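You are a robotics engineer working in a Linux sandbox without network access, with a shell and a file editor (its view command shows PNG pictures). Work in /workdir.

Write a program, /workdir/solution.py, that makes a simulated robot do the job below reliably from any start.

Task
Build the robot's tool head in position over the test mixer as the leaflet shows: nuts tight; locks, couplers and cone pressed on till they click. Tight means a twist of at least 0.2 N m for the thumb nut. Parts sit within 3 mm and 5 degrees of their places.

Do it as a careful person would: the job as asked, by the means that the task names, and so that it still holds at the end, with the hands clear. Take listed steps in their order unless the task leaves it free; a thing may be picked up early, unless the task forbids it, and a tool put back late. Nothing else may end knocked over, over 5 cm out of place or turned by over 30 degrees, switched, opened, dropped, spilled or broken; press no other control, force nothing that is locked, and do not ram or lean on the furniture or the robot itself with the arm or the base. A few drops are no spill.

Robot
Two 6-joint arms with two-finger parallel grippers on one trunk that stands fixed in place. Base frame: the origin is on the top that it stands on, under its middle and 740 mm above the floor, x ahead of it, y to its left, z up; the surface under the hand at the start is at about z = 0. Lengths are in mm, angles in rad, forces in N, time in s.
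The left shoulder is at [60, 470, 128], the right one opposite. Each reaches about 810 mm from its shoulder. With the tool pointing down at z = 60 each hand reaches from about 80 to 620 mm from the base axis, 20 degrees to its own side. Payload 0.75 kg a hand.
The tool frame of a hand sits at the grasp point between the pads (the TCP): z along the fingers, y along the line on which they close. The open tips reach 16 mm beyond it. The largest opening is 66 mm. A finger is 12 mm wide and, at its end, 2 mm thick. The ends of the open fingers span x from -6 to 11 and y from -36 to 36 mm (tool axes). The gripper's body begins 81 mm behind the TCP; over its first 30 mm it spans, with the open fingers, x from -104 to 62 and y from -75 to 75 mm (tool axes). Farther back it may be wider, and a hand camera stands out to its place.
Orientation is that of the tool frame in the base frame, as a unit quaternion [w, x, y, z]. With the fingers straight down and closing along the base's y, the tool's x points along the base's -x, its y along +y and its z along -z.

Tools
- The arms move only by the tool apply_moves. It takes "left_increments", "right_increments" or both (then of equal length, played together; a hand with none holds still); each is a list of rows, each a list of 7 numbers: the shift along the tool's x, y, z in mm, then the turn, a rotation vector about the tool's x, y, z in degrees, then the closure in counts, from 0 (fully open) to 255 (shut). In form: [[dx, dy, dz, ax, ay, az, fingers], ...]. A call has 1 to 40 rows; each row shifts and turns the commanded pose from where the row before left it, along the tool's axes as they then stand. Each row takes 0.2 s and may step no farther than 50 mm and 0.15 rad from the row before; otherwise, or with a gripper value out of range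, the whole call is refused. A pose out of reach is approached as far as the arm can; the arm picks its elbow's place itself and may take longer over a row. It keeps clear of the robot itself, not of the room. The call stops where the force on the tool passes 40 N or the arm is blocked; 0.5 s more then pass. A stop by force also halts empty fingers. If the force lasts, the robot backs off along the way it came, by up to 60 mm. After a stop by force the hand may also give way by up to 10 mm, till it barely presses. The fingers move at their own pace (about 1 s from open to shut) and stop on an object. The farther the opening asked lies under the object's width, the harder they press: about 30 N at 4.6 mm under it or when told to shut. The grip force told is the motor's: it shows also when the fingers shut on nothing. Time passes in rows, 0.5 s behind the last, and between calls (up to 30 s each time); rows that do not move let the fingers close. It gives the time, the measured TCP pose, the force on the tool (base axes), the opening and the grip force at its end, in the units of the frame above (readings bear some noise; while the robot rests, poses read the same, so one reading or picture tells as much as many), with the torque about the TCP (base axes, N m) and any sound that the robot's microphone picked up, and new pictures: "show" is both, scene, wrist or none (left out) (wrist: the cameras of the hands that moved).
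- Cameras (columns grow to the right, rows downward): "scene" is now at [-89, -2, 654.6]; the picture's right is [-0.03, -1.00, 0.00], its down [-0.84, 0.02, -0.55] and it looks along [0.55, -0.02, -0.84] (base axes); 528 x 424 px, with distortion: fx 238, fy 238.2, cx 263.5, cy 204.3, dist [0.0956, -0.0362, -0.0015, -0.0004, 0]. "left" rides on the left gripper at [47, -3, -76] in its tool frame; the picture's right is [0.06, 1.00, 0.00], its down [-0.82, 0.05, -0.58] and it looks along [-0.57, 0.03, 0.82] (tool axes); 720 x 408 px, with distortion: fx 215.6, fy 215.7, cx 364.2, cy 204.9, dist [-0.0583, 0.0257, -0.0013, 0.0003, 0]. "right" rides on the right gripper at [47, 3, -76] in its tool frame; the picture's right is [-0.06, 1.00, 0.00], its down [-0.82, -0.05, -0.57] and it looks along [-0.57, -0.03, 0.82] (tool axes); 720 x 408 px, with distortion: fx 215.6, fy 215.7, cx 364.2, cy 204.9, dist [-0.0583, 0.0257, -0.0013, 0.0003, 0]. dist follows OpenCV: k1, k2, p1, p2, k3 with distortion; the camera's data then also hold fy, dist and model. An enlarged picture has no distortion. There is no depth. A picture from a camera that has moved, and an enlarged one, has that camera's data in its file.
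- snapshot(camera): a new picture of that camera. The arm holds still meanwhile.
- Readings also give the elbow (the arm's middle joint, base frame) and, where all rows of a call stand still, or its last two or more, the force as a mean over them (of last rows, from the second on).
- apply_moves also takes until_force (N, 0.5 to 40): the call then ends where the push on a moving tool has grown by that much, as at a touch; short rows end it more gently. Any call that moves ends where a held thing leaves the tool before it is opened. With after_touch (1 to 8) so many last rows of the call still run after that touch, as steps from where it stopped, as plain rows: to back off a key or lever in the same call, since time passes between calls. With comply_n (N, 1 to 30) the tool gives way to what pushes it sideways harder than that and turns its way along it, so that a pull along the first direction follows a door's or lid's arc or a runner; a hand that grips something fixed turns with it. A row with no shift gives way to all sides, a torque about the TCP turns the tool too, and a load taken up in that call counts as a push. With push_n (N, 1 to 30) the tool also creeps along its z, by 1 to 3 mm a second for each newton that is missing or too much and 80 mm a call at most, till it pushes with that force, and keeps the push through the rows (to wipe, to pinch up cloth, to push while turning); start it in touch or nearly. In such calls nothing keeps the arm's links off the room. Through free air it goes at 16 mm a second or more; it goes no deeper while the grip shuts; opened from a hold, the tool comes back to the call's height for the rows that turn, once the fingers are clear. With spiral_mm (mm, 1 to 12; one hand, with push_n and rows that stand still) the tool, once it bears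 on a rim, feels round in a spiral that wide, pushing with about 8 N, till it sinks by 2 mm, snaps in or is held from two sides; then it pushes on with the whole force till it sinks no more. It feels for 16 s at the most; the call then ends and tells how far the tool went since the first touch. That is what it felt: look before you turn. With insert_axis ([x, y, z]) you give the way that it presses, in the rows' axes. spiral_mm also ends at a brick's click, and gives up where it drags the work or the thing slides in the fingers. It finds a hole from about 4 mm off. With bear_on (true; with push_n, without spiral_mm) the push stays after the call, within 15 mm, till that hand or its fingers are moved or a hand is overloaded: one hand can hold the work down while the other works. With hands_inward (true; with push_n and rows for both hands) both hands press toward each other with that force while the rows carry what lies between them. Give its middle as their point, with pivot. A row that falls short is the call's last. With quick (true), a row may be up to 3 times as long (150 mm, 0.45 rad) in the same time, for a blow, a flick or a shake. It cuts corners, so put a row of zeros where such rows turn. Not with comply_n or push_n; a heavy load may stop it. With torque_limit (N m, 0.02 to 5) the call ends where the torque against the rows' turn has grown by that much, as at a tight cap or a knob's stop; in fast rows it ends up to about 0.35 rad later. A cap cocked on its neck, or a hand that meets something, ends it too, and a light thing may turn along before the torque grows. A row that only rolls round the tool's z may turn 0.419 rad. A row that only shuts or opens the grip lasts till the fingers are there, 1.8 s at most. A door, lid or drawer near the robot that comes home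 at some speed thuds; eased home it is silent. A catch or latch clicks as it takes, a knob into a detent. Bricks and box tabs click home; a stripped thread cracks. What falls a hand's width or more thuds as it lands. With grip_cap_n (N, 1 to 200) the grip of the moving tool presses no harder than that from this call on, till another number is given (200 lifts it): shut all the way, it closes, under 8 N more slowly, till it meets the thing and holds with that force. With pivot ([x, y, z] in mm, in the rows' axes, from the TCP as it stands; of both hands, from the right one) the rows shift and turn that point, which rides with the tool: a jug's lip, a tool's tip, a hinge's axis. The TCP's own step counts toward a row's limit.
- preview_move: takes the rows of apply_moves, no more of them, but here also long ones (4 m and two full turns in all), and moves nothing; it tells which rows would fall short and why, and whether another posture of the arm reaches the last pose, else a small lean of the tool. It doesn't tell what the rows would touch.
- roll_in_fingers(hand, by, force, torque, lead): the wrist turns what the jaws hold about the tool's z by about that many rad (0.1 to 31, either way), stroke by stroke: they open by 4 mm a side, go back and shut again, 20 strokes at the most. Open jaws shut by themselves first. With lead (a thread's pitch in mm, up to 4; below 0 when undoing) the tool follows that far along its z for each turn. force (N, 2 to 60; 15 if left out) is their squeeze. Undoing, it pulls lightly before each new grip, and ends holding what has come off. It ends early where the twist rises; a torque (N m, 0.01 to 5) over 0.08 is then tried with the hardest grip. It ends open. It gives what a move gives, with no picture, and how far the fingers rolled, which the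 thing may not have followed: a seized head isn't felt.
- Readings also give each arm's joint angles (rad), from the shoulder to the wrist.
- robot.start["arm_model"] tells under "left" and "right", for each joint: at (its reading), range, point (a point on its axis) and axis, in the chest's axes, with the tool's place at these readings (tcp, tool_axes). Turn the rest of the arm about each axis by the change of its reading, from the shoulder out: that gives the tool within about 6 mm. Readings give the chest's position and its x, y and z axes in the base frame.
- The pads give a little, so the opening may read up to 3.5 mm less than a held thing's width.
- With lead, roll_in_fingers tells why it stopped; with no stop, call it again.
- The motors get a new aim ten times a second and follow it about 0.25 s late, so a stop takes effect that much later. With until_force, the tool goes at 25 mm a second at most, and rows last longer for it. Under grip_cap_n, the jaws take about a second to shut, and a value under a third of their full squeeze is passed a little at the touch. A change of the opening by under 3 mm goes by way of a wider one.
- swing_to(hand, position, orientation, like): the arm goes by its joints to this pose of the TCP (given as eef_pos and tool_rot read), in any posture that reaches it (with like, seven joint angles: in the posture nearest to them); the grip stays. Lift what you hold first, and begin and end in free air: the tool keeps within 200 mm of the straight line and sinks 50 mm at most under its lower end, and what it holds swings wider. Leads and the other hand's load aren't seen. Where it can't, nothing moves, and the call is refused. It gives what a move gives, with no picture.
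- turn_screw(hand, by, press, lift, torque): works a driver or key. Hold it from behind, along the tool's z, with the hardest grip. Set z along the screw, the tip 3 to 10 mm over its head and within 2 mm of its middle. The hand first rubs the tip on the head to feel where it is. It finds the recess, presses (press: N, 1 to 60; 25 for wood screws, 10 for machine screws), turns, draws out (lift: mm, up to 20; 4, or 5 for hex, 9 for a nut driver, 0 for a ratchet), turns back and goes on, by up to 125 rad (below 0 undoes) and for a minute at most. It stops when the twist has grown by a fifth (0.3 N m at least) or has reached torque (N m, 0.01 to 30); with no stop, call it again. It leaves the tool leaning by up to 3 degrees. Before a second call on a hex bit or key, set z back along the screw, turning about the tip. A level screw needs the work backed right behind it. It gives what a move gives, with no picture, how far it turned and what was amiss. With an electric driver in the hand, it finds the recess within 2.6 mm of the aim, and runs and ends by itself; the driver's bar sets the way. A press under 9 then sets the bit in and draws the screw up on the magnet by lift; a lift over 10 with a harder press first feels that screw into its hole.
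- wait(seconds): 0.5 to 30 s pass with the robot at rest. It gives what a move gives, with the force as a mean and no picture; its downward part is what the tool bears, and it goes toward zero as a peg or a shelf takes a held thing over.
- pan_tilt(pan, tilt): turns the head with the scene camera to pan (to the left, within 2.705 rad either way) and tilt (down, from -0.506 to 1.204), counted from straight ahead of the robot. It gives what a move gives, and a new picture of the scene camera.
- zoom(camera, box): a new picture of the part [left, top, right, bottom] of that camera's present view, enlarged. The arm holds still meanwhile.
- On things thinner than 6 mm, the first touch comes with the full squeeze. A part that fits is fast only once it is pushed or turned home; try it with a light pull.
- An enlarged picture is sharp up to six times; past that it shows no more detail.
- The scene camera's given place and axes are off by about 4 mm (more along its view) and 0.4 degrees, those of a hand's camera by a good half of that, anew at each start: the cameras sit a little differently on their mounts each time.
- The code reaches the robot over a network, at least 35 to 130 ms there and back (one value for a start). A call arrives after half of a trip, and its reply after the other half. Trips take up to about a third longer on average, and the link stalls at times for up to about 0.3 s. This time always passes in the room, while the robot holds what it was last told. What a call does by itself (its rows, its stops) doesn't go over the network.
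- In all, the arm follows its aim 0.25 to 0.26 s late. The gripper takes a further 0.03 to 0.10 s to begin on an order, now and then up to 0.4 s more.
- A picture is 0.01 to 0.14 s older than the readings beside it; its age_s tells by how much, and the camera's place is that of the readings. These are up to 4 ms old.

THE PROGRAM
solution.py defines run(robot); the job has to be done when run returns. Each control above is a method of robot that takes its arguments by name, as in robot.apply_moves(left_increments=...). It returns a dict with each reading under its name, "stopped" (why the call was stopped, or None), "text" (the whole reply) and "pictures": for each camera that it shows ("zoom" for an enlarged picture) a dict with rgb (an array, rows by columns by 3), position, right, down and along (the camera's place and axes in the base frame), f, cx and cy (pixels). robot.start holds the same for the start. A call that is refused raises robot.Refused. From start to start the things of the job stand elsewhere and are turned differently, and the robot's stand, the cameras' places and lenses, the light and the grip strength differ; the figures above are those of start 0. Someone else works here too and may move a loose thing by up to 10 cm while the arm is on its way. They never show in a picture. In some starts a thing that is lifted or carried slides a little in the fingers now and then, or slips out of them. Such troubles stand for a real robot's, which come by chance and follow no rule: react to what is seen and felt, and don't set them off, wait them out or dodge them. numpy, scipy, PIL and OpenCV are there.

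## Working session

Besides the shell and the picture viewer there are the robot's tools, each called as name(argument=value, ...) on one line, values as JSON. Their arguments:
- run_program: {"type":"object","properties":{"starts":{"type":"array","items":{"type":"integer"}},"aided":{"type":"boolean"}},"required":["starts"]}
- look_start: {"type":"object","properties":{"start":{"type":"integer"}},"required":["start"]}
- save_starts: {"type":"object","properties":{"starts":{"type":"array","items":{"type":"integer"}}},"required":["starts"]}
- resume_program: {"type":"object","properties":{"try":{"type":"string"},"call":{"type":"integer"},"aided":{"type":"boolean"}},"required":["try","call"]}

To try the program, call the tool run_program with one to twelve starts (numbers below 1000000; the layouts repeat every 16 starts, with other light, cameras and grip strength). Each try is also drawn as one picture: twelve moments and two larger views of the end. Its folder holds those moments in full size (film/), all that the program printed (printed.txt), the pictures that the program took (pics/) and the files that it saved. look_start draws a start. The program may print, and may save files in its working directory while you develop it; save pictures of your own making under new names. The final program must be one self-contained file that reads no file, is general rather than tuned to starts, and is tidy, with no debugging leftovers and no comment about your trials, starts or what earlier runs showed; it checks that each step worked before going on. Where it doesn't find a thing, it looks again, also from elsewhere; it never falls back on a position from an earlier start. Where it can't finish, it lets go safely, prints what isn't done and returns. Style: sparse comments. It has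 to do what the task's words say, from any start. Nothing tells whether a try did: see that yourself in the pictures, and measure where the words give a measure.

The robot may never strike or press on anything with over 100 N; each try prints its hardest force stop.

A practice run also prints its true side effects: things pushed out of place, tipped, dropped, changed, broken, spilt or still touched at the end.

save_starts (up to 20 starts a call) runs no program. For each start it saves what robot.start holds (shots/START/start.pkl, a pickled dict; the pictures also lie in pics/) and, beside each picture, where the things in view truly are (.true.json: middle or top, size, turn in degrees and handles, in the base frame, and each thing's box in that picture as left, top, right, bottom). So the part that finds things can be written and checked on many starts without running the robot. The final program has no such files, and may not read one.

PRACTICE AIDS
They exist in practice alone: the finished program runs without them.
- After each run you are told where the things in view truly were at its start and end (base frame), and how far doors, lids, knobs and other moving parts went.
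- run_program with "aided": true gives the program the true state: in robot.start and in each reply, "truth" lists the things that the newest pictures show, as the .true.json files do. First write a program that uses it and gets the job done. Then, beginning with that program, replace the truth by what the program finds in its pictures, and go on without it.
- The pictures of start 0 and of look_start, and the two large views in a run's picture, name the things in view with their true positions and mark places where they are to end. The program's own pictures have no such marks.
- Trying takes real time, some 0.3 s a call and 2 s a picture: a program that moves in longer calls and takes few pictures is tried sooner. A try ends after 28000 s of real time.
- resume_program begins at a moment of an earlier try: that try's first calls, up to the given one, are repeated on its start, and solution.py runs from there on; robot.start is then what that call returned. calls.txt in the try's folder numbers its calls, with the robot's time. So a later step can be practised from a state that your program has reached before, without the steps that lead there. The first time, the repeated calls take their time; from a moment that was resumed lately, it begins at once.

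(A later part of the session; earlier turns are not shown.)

View /workdir/dev/m.png

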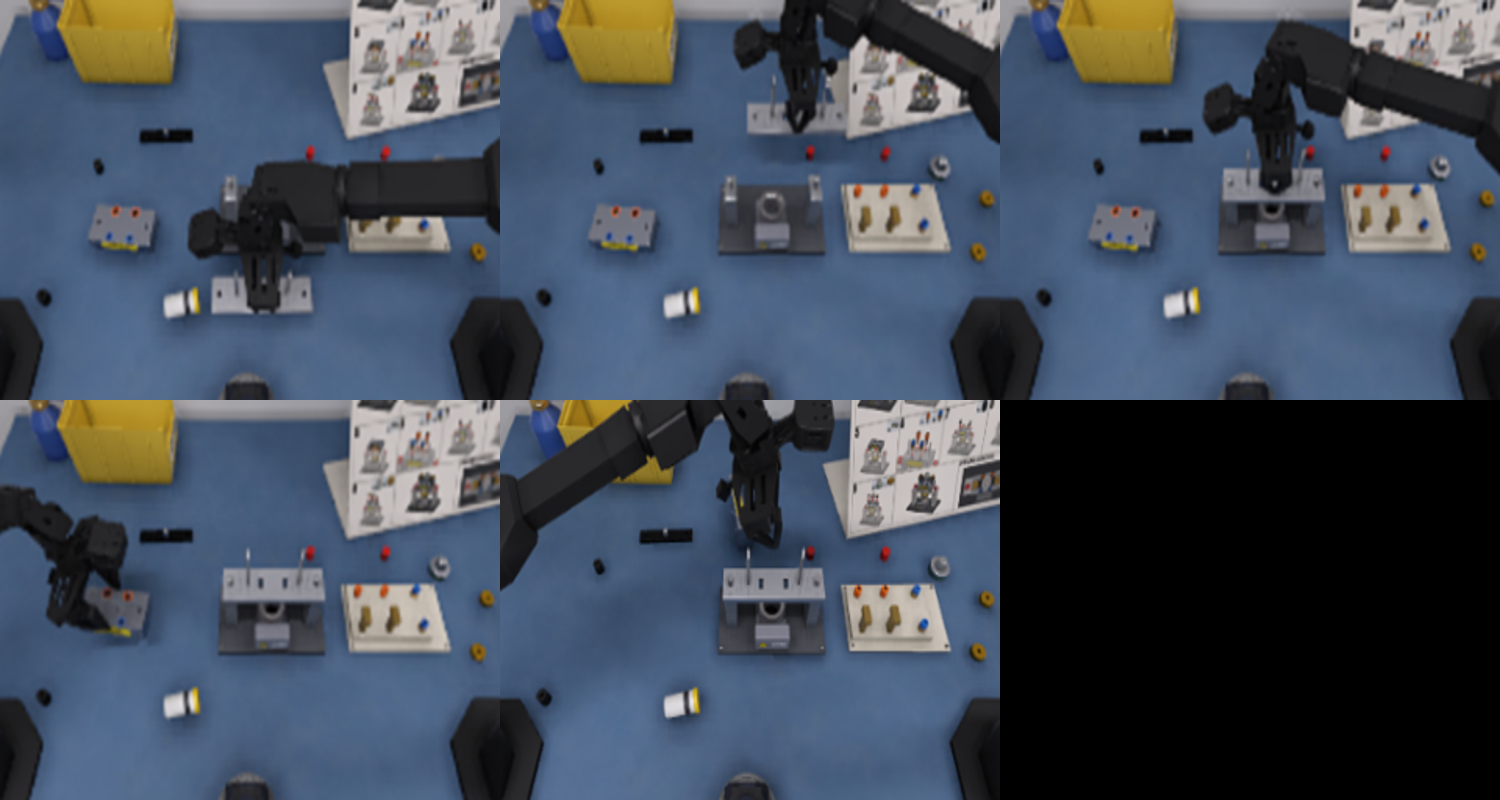

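```bash
cd /workdir && ls && ls src dev runs && wc -l src/* && cat src/a_geom.py src/b_vision.py
```

```text
dev
pics
runs
shots
solution.py
src
start0
dev:
__pycache__
arm0.py
ba.py
build.py
cams.pkl
devtools.py
draw.py
geo0.py
geo1.py
j1.py
kin.py
m.png
m2.png
m3.png
mock.py
mont.py
o1.txt
o2.txt
rec.py
show.sh
t1.py
t10.py
t2.py
t3.py
t4.py
t5.py
t6.py
t7.py
t8.py
t9.py
truth.py
u1.py
u2.py
views9.pkl
vis.py

runs:
002_start1
003_start0
004_start0
005_start0
006_start0
007_start0
008_start0
008_start16
009_start0
009_start16
010_start0
010_start1
010_start2
010_start3
011_start0
011_start1
011_start2
011_start3
011_start4
011_start5
011_start6
011_start7
012_start4
013_start4
014_start13
015_start0
015_start1
016_start0
017_start0
018_start0
019_start0
019_start1
020_start0
021_start0

src:
a_geom.py
b_vision.py
c_parts.py
d_survey.py
e_arm.py
f_plan.py
g_table.py
h_job.py
  182 src/a_geom.py
  214 src/b_vision.py
  102 src/c_parts.py
   94 src/d_survey.py
  303 src/e_arm.py
  149 src/f_plan.py
  128 src/g_table.py
  315 src/h_job.py
 1487 total
"""Builds the tool head over the test mixer, step by step as the leaflet shows.

Lengths are in mm. Every part has an edge model; the cameras lay these models on their pictures to tell
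where the parts are, and the same fits keep a model of each arm's true pose up to date.
"""
from devtools import DEV  #dev
import re
from collections import namedtuple
from itertools import permutations

import cv2
import numpy as np
from scipy.spatial import cKDTree
from scipy.spatial.transform import Rotation

inv = np.linalg.inv
norm = np.linalg.norm
SIDES = (-1, 1)


class Trouble(Exception):
    """A step did not go as planned."""


# ---------------------------------------------------------------- poses

def pose(p=(0, 0, 0), R=np.eye(3)):
    T = np.eye(4)
    T[:3, :3], T[:3, 3] = R, p
    return T


def spin(v):
    return cv2.Rodrigues(np.array(v, float))[0]


def turn_of(R):
    return Rotation.from_matrix(R[:3, :3]).as_rotvec()


def about_y(degrees):
    return spin([0, np.radians(degrees), 0])


def about_z(degrees):
    return spin([0, 0, np.radians(degrees)])


def yaw_of(T):
    return np.degrees(np.arctan2(T[1, 0] - T[0, 1], T[0, 0] + T[1, 1]))


def tilt_of(T):
    return np.degrees(np.arccos(np.clip(T[2, 2], -1, 1)))


def twist(v):
    return pose(v[:3], spin(v[3:]))


def twist_of(T):
    return np.r_[T[:3, 3], turn_of(T)]


def carry(T, P):
    return np.asarray(P, float) @ T[:3, :3].T + T[:3, 3]


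def raised(T, dz):
    return pose((0, 0, dz)) @ T


def between(A, B, share):
    return pose(A[:3, 3] + share * (B[:3, 3] - A[:3, 3]), A[:3, :3] @ spin(share * turn_of(inv(A) @ B)))


def cube(p, half):
    return p + half * np.array([(i, j, k) for i in SIDES for j in SIDES for k in SIDES])


def spread(mm, degrees):
    """The covariance of a pose that may be off by so much along and about its axes."""
    return np.diag(np.r_[np.broadcast_to(mm, 3), np.radians(np.broadcast_to(degrees, 3))] ** 2 + 1e-10)


# ---------------------------------------------------------------- shapes

def block(x, y, sx, sy, z0, z1, soft=0.0):
    return 'block', np.array([x, y, (z0 + z1) / 2]), np.array([sx, sy, z1 - z0]) / 2, soft


def rod(x, y, d, z0, z1, top=None, soft=0.0):
    return 'rod', np.array([x, y, (z0 + z1) / 2]), np.array([d, top or d, z1 - z0]) / 2, soft


def ring(x, y, d, z):
    return 'ring', np.array([x, y, z], float), np.array([d, d, 0]) / 2, 0.0


def patch(x, y, z, sx, sy, sz=0):
    return 'patch', np.array([x, y, z], float), np.array([sx, sy, sz]) / 2, 0.0


def wire(a, b):
    return 'wire', (np.array(a) + b) / 2, (np.array(b) - a) / 2, 0.0


def hulls(shape):
    """The corner points of each solid of a shape."""
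    a = np.linspace(0, 2 * np.pi, 16, endpoint=False)
    for kind, c, h, _ in shape:
        if kind == 'block':
            yield cube(c, h)
        elif kind == 'rod':
            yield c + np.vstack([np.c_[r * np.cos(a), r * np.sin(a), 0 * a + z] for r, z in ((h[0], -h[2]), (h[1], h[2]))])


def outline(shape, eye, step):
    """Points on the edges of a shape that face the eye, and the edges' directions."""
    P, D = [], []

    def line(a, b):
        n = max(2, int(norm(b - a) / step))
        P.append(a + np.outer((np.arange(n) + 0.5) / n, b - a))
        D.append(np.tile((b - a) / norm(b - a), (n, 1)))

    def arc(c, r, mid, half):
        n = max(6, int(2 * half * r / step))
        a = mid + half * (2 * (np.arange(n) + 0.5) / n - 1)
        P.append(c + r * np.c_[np.cos(a), np.sin(a), 0 * a])
        D.append(np.c_[-np.sin(a), np.cos(a), 0 * a])

    for kind, c, h, soft in shape:
        e = eye - c
        if kind in ('block', 'patch'):
            h = h - 0.3 * soft
            for k, i, j in ((0, 1, 2), (1, 2, 0), (2, 0, 1)):
                for si in (-1, 1)[:2 if h[i] else 1]:
                    for sj in (-1, 1)[:2 if h[j] else 1]:
                        if h[k] and (kind == 'patch' or si * e[i] > h[i] or sj * e[j] > h[j]):
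                            a = np.zeros(3)
                            a[i], a[j] = si * h[i], sj * h[j]
                            line(c + a - np.eye(3)[k] * h[k], c + a + np.eye(3)[k] * h[k])
        elif kind == 'wire':
            line(c - h, c + h)
        elif kind == 'ring':
            arc(c, h[0], 0, np.pi)
        else:
            mid = np.arctan2(e[1], e[0])
            reach = (h[0] + h[1]) / 2 + e[2] * (h[1] - h[0]) / (2 * h[2])
            half = np.arccos(np.clip(reach / np.hypot(e[0], e[1]), -1, 1))
            for r, s in ((h[0], -1), (h[1], 1)):
                width = np.pi if s * e[2] > h[2] else half
                if width > 0.2:
                    arc(c + [0, 0, s * (h[2] - 0.3 * soft)], r - 0.3 * soft, mid, width)
            for a in (mid - half, mid + half) if 0.2 < half < 3 else ():
                out = np.array([np.cos(a), np.sin(a), 0])
                line(c + h[0] * out - [0, 0, h[2] - soft], c + h[1] * out + [0, 0, h[2] - soft])
    return np.vstack(P), np.vstack(D)


def hidden(P, eye, shape, grow=-0.45):
    """Which points the solids of a shape hide from the eye."""
    out = np.zeros(len(P), bool)
    D = eye - P
    D[np.abs(D) < 1e-9] = 1e-9
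    for kind, c, h, soft in shape:
        if kind not in ('block', 'rod'):
            continue
        Q = P - c
        h = np.maximum(h + grow - 0.3 * soft, 0.05)
        a, b = (-h - Q) / D, (h - Q) / D
        near, far = np.minimum(a, b), np.maximum(a, b)
        if kind == 'block':
            near, far = near.max(1), far.min(1)
        else:
            dd, qd = (D[:, :2] ** 2).sum(1), (Q[:, :2] * D[:, :2]).sum(1)
            root = np.sqrt(np.maximum(qd ** 2 - dd * ((Q[:, :2] ** 2).sum(1) - h[:2].min() ** 2), 0))
            near = np.maximum(near[:, 2], (-qd - root) / dd)
            far = np.minimum(far[:, 2], (-qd + root) / dd)
        out |= (np.maximum(near, 0) < np.minimum(far, 1))
    return out
from a_geom import *  #dev


# ---------------------------------------------------------------- pictures

class Picture:
    def __init__(self, data):
        self.rgb = np.ascontiguousarray(data['rgb'])
        self.f, self.c = float(data['f']), np.array([data['cx'], data['cy']], float)
        self.size = np.array(self.rgb.shape[1::-1])
        axes = np.c_[data['right'], data['down'], data['along']]
        self.cam = pose(data['position'], Rotation.from_matrix(axes).as_matrix())
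        self.tone = np.log(self.rgb.astype(np.float32) + 25)
        self.mask = np.zeros(self.rgb.shape[:2], bool)
        self.blurred = {}

    def smooth(self, sigma):
        if sigma not in self.blurred:
            self.blurred[sigma] = cv2.GaussianBlur(self.tone, (0, 0), sigma)
        return self.blurred[sigma]

    def project(self, P):
        Q = carry(inv(self.cam), P)
        return self.f * Q[..., :2] / np.maximum(Q[..., 2:], 1) + self.c

    def on_level(self, uv, z):
        d = self.cam[:3, :3] @ np.r_[(np.asarray(uv) - self.c) / self.f, 1]
        return self.cam[:3, 3] + d * (z - self.cam[2, 3]) / d[2]

    def mat(self):
        """The tone of the blue mat in this picture."""
        tones = self.tone[::4, ::4][~self.mask[::4, ::4]]
        blueness = tones[:, 2] - tones[:, 0]
        return np.median(tones[blueness > np.percentile(blueness, 88) - 0.1], 0)

    def scale(self, p):
        return self.f / norm(p - self.cam[:3, 3])

    def clear(self, uv, margin=3):
        ok = ((uv > margin) & (uv < self.size - 1 - margin)).all(1)
        u, v = uv[ok].round().astype(int).T
        ok[ok] = ~self.mask[v, u]
        return ok

    def covered(self, solids, grow):
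        """The pixels that convex solids cover, each given by its corner points."""
        out = np.zeros(self.mask.shape, np.uint8)
        for P in solids:
            hull = cv2.convexHull(np.clip(self.project(P), -9000, 9000).round().astype(np.int32))
            cv2.fillConvexPoly(out, hull, 1)
            if grow:
                cv2.polylines(out, [hull], True, 1, 2 * int(grow))
        return out > 0

    def edges(self, things, others=(), pixels=5):
        """The visible edge points of placed shapes, and their directions."""
        eye = self.cam[:3, 3]
        Ps, Ds = [], []
        for shape, T in things:
            P, D = outline(shape, carry(inv(T), eye), max(0.6, pixels / self.scale(T[:3, 3])))
            Ps.append(carry(T, P))
            Ds.append(D @ T[:3, :3].T)
        P, D = np.vstack(Ps), np.vstack(Ds)
        keep = (P - eye) @ self.cam[:3, 2] > 20
        keep &= (np.abs(self.project(P) - self.size / 2) < self.size / 2 + 60).all(1)
        P, D = P[keep], D[keep]
        for shape, T in [*things, *others]:
            keep = ~hidden(carry(inv(T), P), carry(inv(T), eye), shape)
            P, D = P[keep], D[keep]
        return P, D

    def normals(self, P, D):
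        uv = self.project(P)
        t = self.project(P + 0.1 * D) - uv
        t /= norm(t, axis=1, keepdims=True) + 1e-9
        return uv, np.c_[-t[:, 1], t[:, 0]]

    def nearest_edge(self, uv, n, reach):
        """How far along each normal the likeliest edge lies, and how distinct it is."""
        step = max(0.5, reach / 6)
        s = np.arange(-15, 16) * step
        tone = self.smooth(0.8 if step < 1 else 1.4 if step < 2 else 2.2)
        line = 0
        for side in (-2, 0, 2):
            at = (uv + side * n[:, ::-1] * [1, -1])[:, None] + s[:, None] * n[:, None]
            line = line + cv2.remap(tone, at.astype(np.float32), None, cv2.INTER_LINEAR,
                                    borderMode=cv2.BORDER_REPLICATE) / 3
        g = norm(line[:, 2:] - line[:, :-2], axis=2) / (2 * min(step, 1.5))
        mid, before, after = g[:, 1:-1], g[:, :-2], g[:, 2:]
        strength = np.where((mid >= before) & (mid > after), mid ** 2 / (mid ** 2 + 0.03 ** 2), 0)
        rank = strength * mid ** 0.25 * np.exp(-0.5 * (s[2:-2] / reach) ** 2)
        i, k = np.arange(len(uv)), rank.argmax(1)
        bend = np.minimum(before[i, k] - 2 * mid[i, k] + after[i, k], -1e-9)
        return s[2:-2][k] + step * np.clip(0.5 * (before[i, k] - after[i, k]) / bend, -1, 1), strength[i, k]


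def disc(radius):
    return cv2.getStructuringElement(cv2.MORPH_ELLIPSE, (2 * int(radius) + 1,) * 2)


def shifts(pic, P, D, reach, tolerance, most):
    """The picture shifts, within reach, that lay the most edge points on like edges."""
    cell = max(1.0, tolerance / 1.5)
    r = int(reach / cell) + 1
    uv, n = pic.normals(P, D)
    low = np.clip(uv.min(0) - reach - 10, 0, pic.size - 20).astype(int)
    high = np.clip(uv.max(0) + reach + 10, low + 20, pic.size).astype(int)
    part = np.s_[low[1]:high[1], low[0]:high[0]]
    small = cv2.resize(pic.smooth(0.8)[part], None, fx=1 / cell, fy=1 / cell, interpolation=cv2.INTER_AREA)
    blind = cv2.resize(pic.mask[part].astype(np.float32), small.shape[1::-1]) > 0
    gx, gy = cv2.Scharr(small, -1, 1, 0) / 32, cv2.Scharr(small, -1, 0, 1) / 32
    total = (gx ** 2 + gy ** 2).sum(2)
    at = np.floor((uv - low + 0.5) / cell).astype(int)
    kind = np.round(np.arctan2(n[:, 1], n[:, 0]) / np.pi * 8).astype(int) % 8
    inside = ((at >= -r) & (at < np.array(small.shape[1::-1]) + r)).all(1)
    score = np.zeros((2 * r + 1, 2 * r + 1), np.float32)
    for k in range(8):
        g = ((gx * np.cos(k * np.pi / 8) + gy * np.sin(k * np.pi / 8)) ** 2).sum(2)
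        like = g / (g + 0.05 ** 2) * (g / (total + 1e-9)) ** 3
        like[blind] = 0.15
        like = np.pad(cv2.GaussianBlur(like, (0, 0), 0.8), 2 * r, constant_values=0.15)
        for u, v in at[inside & (kind == k)] + r:
            score += like[v:v + 2 * r + 1, u:u + 2 * r + 1]
    peaks = np.argwhere(score == cv2.dilate(score, np.ones((5, 5))))
    peaks = peaks[np.argsort(-score[tuple(peaks.T)])[:most]]
    return (peaks[:, ::-1] - r) * cell


class Fit:
    """The rigid move that lays the edges of placed shapes on a picture.

    prior is the covariance of that move in the axes of frame; search and reach are in mm.
    """

    def __init__(self, pic, things, others, frame, prior, search=0.0, reach=1.5, guesses=(np.zeros(6),)):
        self.pic, self.frame, self.stiffness = pic, frame, inv(prior)
        self.x, self.score, self.count, self.cov, self.move = np.zeros(6), 0.0, 0, prior, np.eye(4)
        P, D = pic.edges(things, others)
        if len(P) < 15:
            return
        self.scale = pic.scale(np.median(P, 0))
        starts = list(guesses)
        for x in guesses if search else ():
            M = self.move_of(x)
            A = self.slopes(carry(M, P)).mean(0)
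            gain = prior @ A.T @ inv(A @ prior @ A.T + np.eye(2))
            found = shifts(pic, carry(M, P), D @ M[:3, :3].T, search * self.scale, reach * self.scale, 3)
            starts += [x + gain @ shift for shift in found]
        fine = max(1.5, 0.3 * self.scale)
        ladder = np.geomspace(max(reach * self.scale, fine), fine, 7)
        thin = slice(None, None, len(P) // 350 + 1)
        tried = [self.refine(x, ladder, P[thin], D[thin]) for x in starts]
        most = max(t[2] for t in tried) or 1
        x = max(tried, key=lambda t: t[1] * (t[2] / most) ** 0.5 * np.exp(-0.01 * t[0] @ self.stiffness @ t[0]))[0]
        M = self.move_of(x)
        P, D = pic.edges([(shape, M @ T) for shape, T in things], others)
        self.x, self.score, self.count, H = self.refine(x, [1.5 * fine, fine, fine], carry(inv(M), P), D @ M[:3, :3])
        self.cov, self.move = inv(H), self.move_of(self.x)

    def move_of(self, x):
        return self.frame @ twist(x) @ inv(self.frame)

    def slopes(self, P):
        pic = self.pic
        Q = carry(inv(pic.cam), P)
        A = np.zeros((len(P), 2, 3))
        A[:, 0, 0] = A[:, 1, 1] = 1
        A[:, :, 2] = -Q[:, :2] / Q[:, 2:]
        A = (A * (pic.f / Q[:, 2])[:, None, None]) @ (pic.cam[:3, :3].T @ self.frame[:3, :3])
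        return np.concatenate([A, np.cross(carry(inv(self.frame), P)[:, None], A)], 2)

    def refine(self, x, reaches, points, directions):
        H, score, count = self.stiffness, 0.0, 0
        for px in reaches:
            M = self.move_of(x)
            P = carry(M, points)
            uv, n = self.pic.normals(P, directions @ M[:3, :3].T)
            ok = self.pic.clear(uv)
            if ok.sum() < 15:
                return x, 0.0, 0, H
            off, strength = self.pic.nearest_edge(uv[ok], n[ok], px)
            J = np.einsum('ni,nij->nj', n[ok], self.slopes(P[ok]))
            noise, dx = max(1.5, 0.6 * px) * np.sqrt(max(1, ok.sum() / 60)), np.zeros(6)
            for _ in range(4):
                w = strength / (1 + ((off - J @ dx) / (0.5 * px)) ** 2) ** 2 / noise ** 2
                H = (J.T * w) @ J + self.stiffness
                dx = np.linalg.solve(H, (J.T * w) @ off - self.stiffness @ x)
            x = x + dx
            near = np.exp(-0.5 * ((off - J @ dx) / max(1.2, 0.25 * self.scale)) ** 2)
            score, count = float((strength * near).mean()), int(ok.sum())
        return x, score, count, H


class Camera:
    """Takes undistorted pictures of a part of a camera's view."""

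    def __init__(self, robot, name):
        data = robot.start['pictures'][name]
        self.robot, self.name = robot, name
        self.lens = np.array([[data['f'], 0, data['cx']], [0, data['f'], data['cy']], [0, 0, 1]])
        self.dist = np.array(data['dist'] if data.get('dist') is not None else np.zeros(5), float)
        self.size = np.array(np.shape(data['rgb'])[1::-1], float)

    def take(self, points=None, closest=6.0):
        """points are in the camera's axes; the picture is enlarged as far as they stay in it."""
        low, high = np.zeros(2), self.size
        if points is not None:
            rays = np.c_[np.clip(points[:, :2] / np.maximum(points[:, 2:], 1), -1.6, 1.6), np.ones(len(points))]
            uv = cv2.projectPoints(rays, np.zeros(3), np.zeros(3), self.lens, self.dist)[0][:, 0]
            low, high = np.clip(uv.min(0), 0, self.size), np.clip(uv.max(0), 0, self.size)
        span = self.size * max(((high - low) / self.size).max(), 1 / closest)
        corner = np.clip((low + high - span) / 2, 0, self.size - span)
        box = [int(v) for v in np.r_[corner, corner + span].round()]
        return Picture(self.robot.zoom(camera=self.name, box=box)['pictures']['zoom'])
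```

```bash
cd /workdir && cat src/c_parts.py src/d_survey.py
```

```text
from b_vision import *  #dev


# ---------------------------------------------------------------- parts

# Paints as lightness, warmth and purpleness against the mat, with their tolerances.
YELLOW = (0.15, 1.75, -0.58), (0.25, 0.4, 0.18)
RED = (-0.33, 1.5, 0.55), (0.35, 0.4, 0.2)
BRASS = (-0.22, 1.55, -0.35), (0.25, 0.35, 0.15)
TAN = (-0.1, 1.1, -0.17), (0.35, 0.25, 0.1)
ORANGE = (-0.1, 1.7, 0.02), (0.3, 0.4, 0.2)
BLUE = (-0.05, -0.8, -0.05), (0.35, 0.35, 0.18)
BLACK = (-1.17, 0.28, 0.0), (0.3, 0.3, 0.18)
STEEL = (0.28, 0.38, 0.01), (0.22, 0.15, 0.1)
SLATE = (-0.37, 0.33, 0.01), (0.22, 0.13, 0.1)
CREAM = (0.52, 0.5, -0.02), (0.2, 0.17, 0.1)


class Kind:
    """A kind of part, in its own axes: x ahead, y along its length, z up from its foot.

    face: the size and height of its most telling painted face; ways: in how many turns about z it looks the
    same (0: round); width and tips: how wide it is where it is gripped, and how far down the fingertips go;
    entry: how far above its seat it first meets its mate.
    """

    def __init__(self, name, shape, face, paint, ways, width=0.0, tips=0.0, entry=0.0, sunk=0.0, fastens=None):
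        self.name, self.shape, self.face, self.paint, self.ways = name, shape, face, paint, ways
        self.width, self.tips, self.entry, self.sunk, self.fastens = width, tips, entry, sunk, fastens
        self.corners = np.vstack(list(hulls(shape)))
        self.height = self.corners[:, 2].max()
        self.radius = norm(self.corners[:, :2], axis=1).max()


def screws(x, y, z):
    return [ring(i * x, j * y, d, z - dz) for i in SIDES for j in SIDES for d, dz in ((7, 1), (2.5, 0))]


POST_TOP, PIN_TOP, CUP_TOP, CUP_FLOOR = 94, 116.6, 48.4, 16
PINS, STUDS, SLOTS = 82, 48, 23.5
SENSOR_PORTS, AIR_PORTS = (21.8, 20), (-21.1, 20)

DOCK = Kind('dock', [
    block(0, 0, 120, 220, 0, 10, 1), block(0, 0, 62, 64.5, 10, 16, 1), block(-43.6, 0, 25.4, 68.4, 10, 43.3, 1.5),
    rod(0, 0, 50.4, 16, CUP_TOP), ring(0, 0, 37.2, CUP_TOP), *screws(53, 103, 12.5),
    *(block(0, s * PINS, 40, 22, 10, POST_TOP, 1) for s in SIDES),
    *(rod(0, s * PINS, 8, POST_TOP, PIN_TOP, soft=2) for s in SIDES)], (120, 220, 10), SLATE, 1)
TRAY = Kind('tray', [
    block(0, 0, 120.4, 200.4, 0, 6, 1), block(0, 15, 90, 160, 6, 20), *screws(53, 93, 8)],
    (120, 200, 6), CREAM, 1)
VIAL = Kind('setting vial', [
    rod(0, 0, 31, 0, 36), rod(0, 0, 31, 36, 44), rod(0, 0, 31, 44, 53), rod(0, 0, 35, 53, 62, soft=1)],
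    (35, 35, 62), YELLOW, 0, width=35, tips=50, entry=CUP_TOP - CUP_FLOOR)
PLATE = Kind('carrier plate', [
    block(0, 0, 52, 192, 0, 10), *(ring(0, s * PINS, 8.7, 10) for s in SIDES),
    *(rod(0, s * STUDS, 5.9, 10, 86, soft=1.5) for s in SIDES), *(patch(0, s * SLOTS, 10, 16.8, 9) for s in SIDES)],
    (52, 192, 10), STEEL, 2, width=52, tips=2, entry=PIN_TOP - POST_TOP)
FINGER = Kind('gripper finger', [block(0, 0, 28, 14, 46, 57, 1), block(0, 0, 15.6, 7.7, 0, 46)],
              (28, 14, 57), TAN, 2, width=28, tips=48, entry=46, sunk=14)
LOCK = Kind('dock lock', [rod(0, 0, 18, 0, 18, soft=1.5)],
            (18, 18, 18), RED, 0, width=18, tips=6, entry=PIN_TOP - POST_TOP - 10, fastens='click')
BODY = Kind('gripper body', [
    block(0, 0, 60, 120, 14, 34), patch(-30, 0, 23.3, 0, 70, 16),
    *(block(0, s * STUDS, 52, 24, 0, 14) for s in SIDES), *(ring(0, s * STUDS, 7, 34) for s in SIDES),
    *(ring(SENSOR_PORTS[0], s * SENSOR_PORTS[1], d, 34) for s in SIDES for d in (16, 12.2)),
    *(ring(AIR_PORTS[0], s * AIR_PORTS[1], d, 34) for s in SIDES for d in (12, 8.1))],
    (60, 120, 34), STEEL, 1, width=60, tips=21, entry=76)
SENSOR = Kind('finger sensor', [rod(0, 0, 14, 14, 33, soft=1.5), ring(0, 0, 7.2, 33), rod(0, 0, 11.5, 0, 14)],
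              (14, 14, 33), ORANGE, 0, width=14, tips=21, entry=14, sunk=14)
COUPLER = Kind('air coupler', [
    rod(0, 0, 15, 8.2, 15.6, soft=0.5), rod(0, 0, 13.8, 15.6, 27, soft=1.5), ring(0, 0, 5.2, 27), rod(0, 0, 7, 0, 8.2)],
    (14, 14, 27), BLUE, 0, width=14, tips=17, entry=8.2, sunk=8, fastens='click')
SLEEVE = Kind('spacer sleeve', [rod(0, 0, 18, 0, 20), ring(0, 0, 7.5, 20)],
              (18, 18, 20), BLACK, 0, width=18, tips=8, entry=42)
BAR = Kind('flange bar', [
    block(0, 0, 24, 124, 0, 8), *(ring(0, s * STUDS, 7.1, 8) for s in SIDES), rod(0, 0, 12, 8, 20, top=9.5)],
    (24, 124, 8), BLACK, 2, width=24, tips=1.5, entry=22)
NUT = Kind('thumb nut', [rod(0, 0, 25.5, 3.5, 14, soft=1), ring(0, 0, 6.5, 14), ring(0, 0, 24, 14)],
           (25, 25, 14), BRASS, 0, width=26, tips=2.5, entry=14, fastens='thread')
CONE = Kind('changer cone', [
    rod(0, 0, 38, 0, 6), rod(0, 0, 38, 6, 10), rod(0, 0, 38, 10, 16, soft=1), rod(0, 0, 21, 16, 32, top=15, soft=1)],
    (38, 38, 16), STEEL, 0, width=38, tips=5, entry=12, fastens='click')
TRAY_TOP = 20


class Thing:
    def __init__(self, kind, T):
        self.kind, self.T = kind, T
        self.cov = spread((3, 3, 0), (0, 0, 1.5 if kind.ways else 0))
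        self.fitted = False

    @property
    def placed(self):
        return self.kind.shape, self.T

    @property
    def solids(self):
        return [carry(self.T, P) for P in hulls(self.kind.shape)]

    @property
    def middle(self):
        return carry(self.T, (0, 0, self.kind.height / 2))
from c_parts import *  #dev


# ---------------------------------------------------------------- finding things

MAT = np.log(np.float32([113, 140, 170]))


class TopView(Picture):
    """Pictures from one place, redrawn as if the camera looked straight down: a pixel is 1 mm of the table."""

    def __init__(self, pictures, low, high):
        eye = pictures[0].cam[:3, 3]
        self.low = np.array(low, int)
        x, y = np.mgrid[self.low[0]:int(high[0]), self.low[1]:int(high[1])]
        table = np.dstack([x, y, 0 * x])
        tone, seen = np.zeros((*x.shape, 3), np.float32), np.zeros(x.shape, bool)
        for pic in pictures:
            at = pic.project(table).astype(np.float32)
            valid = cv2.remap(np.pad(~pic.mask[2:-2, 2:-2], 2).astype(np.uint8), at, None, cv2.INTER_NEAREST) > 0
            tone[valid] = cv2.remap(pic.tone - pic.mat(), at, None, cv2.INTER_LINEAR)[valid]
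            seen |= valid
        super().__init__(dict(rgb=np.uint8(np.clip(np.exp(tone + MAT) - 25, 0, 255)), position=eye, f=eye[2],
                              cx=eye[1] - self.low[1], cy=eye[0] - self.low[0],
                              right=(0, 1, 0), down=(1, 0, 0), along=(0, 0, -1)))
        self.mask = cv2.dilate((~seen).astype(np.uint8), disc(2)) > 0
        colour = cv2.transform(tone, np.array([[1 / 3, 1 / 3, 1 / 3], [1, 0, -1], [0.5, -1, 0.5]]))
        self.colour = cv2.resize(colour, None, fx=0.5, fy=0.5, interpolation=cv2.INTER_AREA)
        light, warmth, purple = cv2.split(cv2.blur(colour, (3, 3)))
        self.bare = (light > -0.75) & (light < 0.3) & (np.abs(warmth) < 0.2) & (np.abs(purple) < 0.15)

    def painted(self, paint):
        """How like the paint each pixel is, at half size."""
        off = (((self.colour - np.float32(paint[0])) / np.float32(paint[1])) ** 2).sum(2)
        return np.exp(-off ** 2 / 12)

    def likely(self, kind, foot, like, within):
        """The poses in which the kind's face covers the most of its paint and has the least of it around."""
        sx, sy, z = kind.face
        grow = self.f / (self.f - foot - z) / 2
        n = int((kind.radius + 12) * grow)
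        v, u = np.mgrid[-n:n + 1, -n:n + 1] / grow
        best, best_yaw = np.full(like.shape, -1, np.float32), np.zeros(like.shape)
        for yaw in np.radians(np.arange(-90, 90, 9) if kind.ways else [0]):
            a, b = v * np.cos(yaw) + u * np.sin(yaw), u * np.cos(yaw) - v * np.sin(yaw)
            beyond = np.maximum(abs(a) - sx / 2, abs(b) - sy / 2) if kind.ways else np.hypot(a, b) - sx / 2
            inner, outer = beyond < 0, (beyond > 2) & (beyond < 9)
            score = cv2.filter2D(like, -1, np.float32(inner / inner.sum() - outer / outer.sum()))
            best_yaw[score > best] = np.degrees(yaw)
            best = np.maximum(best, score)
        peaks = np.argwhere((best == cv2.dilate(best, np.ones((13, 13)))) & (best > 0.15))
        found = [(self.on_level(2 * at[::-1] + 0.5, foot + z), best_yaw[tuple(at)], best[tuple(at)]) for at in peaks]
        found = sorted((f for f in found if within(f[0])), key=lambda f: -f[2])[:4]
        return [pose((*p[:2], foot), about_z(yaw)) for p, yaw, score in found if score > 0.65 * found[0][2]]

    def find(self, kind, known, within, foot=0.0):
        """The pose of an upright part of this kind that is none of the known things, or None."""
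        explained = self.covered([P for t in known for P in t.solids], 2) | self.mask
        taken = self.covered([P for t in known if t.kind is not TRAY for P in t.solids], 0) | self.mask
        like = self.painted(kind.paint)
        free = cv2.resize(np.float32(~taken), like.shape[::-1])
        sx, sy, z = kind.face
        face = next(hulls([block(0, 0, sx, sy, z, z) if kind.ways else rod(0, 0, sx, z, z)]))
        best, least = None, 0.0
        for T in self.likely(kind, foot, like * free, within):
            for turn in (0, 180) if kind.ways == 1 else (0,):
                guess = T @ pose(R=about_z(turn))
                fit = Fit(self, [(kind.shape, guess)], [t.placed for t in known], guess,
                          spread((15, 15, 0), (0, 0, 6 if kind.ways else 0)), search=20, reach=4 if kind.ways else 2)
                thing = Thing(kind, fit.move @ guess)
                on_face = cv2.resize(np.float32(self.covered([carry(thing.T, face)], 0)), like.shape[::-1]) * free
                paint = (like * on_face).sum() / (on_face.sum() + 1)
                around = self.covered(thing.solids, 10) & ~self.covered(thing.solids, 4)
                alone = (self.bare | explained)[around].mean() if around.any() else 0
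                DEV.log('   cand', kind.name, thing.T[:2, 3], yaw_of(thing.T), float(paint), fit.score, float(alone))  #dev
                merit = fit.score ** 2 * paint ** 0.5 * alone
                if fit.score > 0.5 and paint > 0.3 and alone > 0.55 and merit > least:
                    best, least = thing.T, merit
        return best

    def strangers(self, known):
        """How high unknown things ahead may be over each pixel's place, by how far their images stretch."""
        other = ~self.bare & ~self.mask & ~self.covered([P for t in known for P in t.solids], 6)
        other = cv2.morphologyEx(other.astype(np.uint8), cv2.MORPH_OPEN, disc(3))
        other = cv2.morphologyEx(other, cv2.MORPH_CLOSE, disc(5))
        radii = np.arange(200, 1300)
        angles = np.radians(np.arange(-50, 50, 0.1))[:, None]
        at = np.dstack([self.c[0] + radii * np.sin(angles), self.c[1] + radii * np.cos(angles)])
        rays = cv2.remap(other, at.astype(np.float32), None, cv2.INTER_NEAREST) > 0
        end = np.minimum.accumulate(np.where(rays, radii[-1], radii)[:, ::-1], 1)[:, ::-1]
        tall = np.float32(rays * (self.f * (1 - radii / end) + 5))
        v, u = np.mgrid[:self.size[1], :self.size[0]] - self.c[::-1, None, None]
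        at = np.dstack([np.hypot(u, v) - radii[0], (np.degrees(np.arctan2(u, v)) + 50) / 0.1])
        return cv2.remap(tall, at.astype(np.float32), None, cv2.INTER_NEAREST)
```

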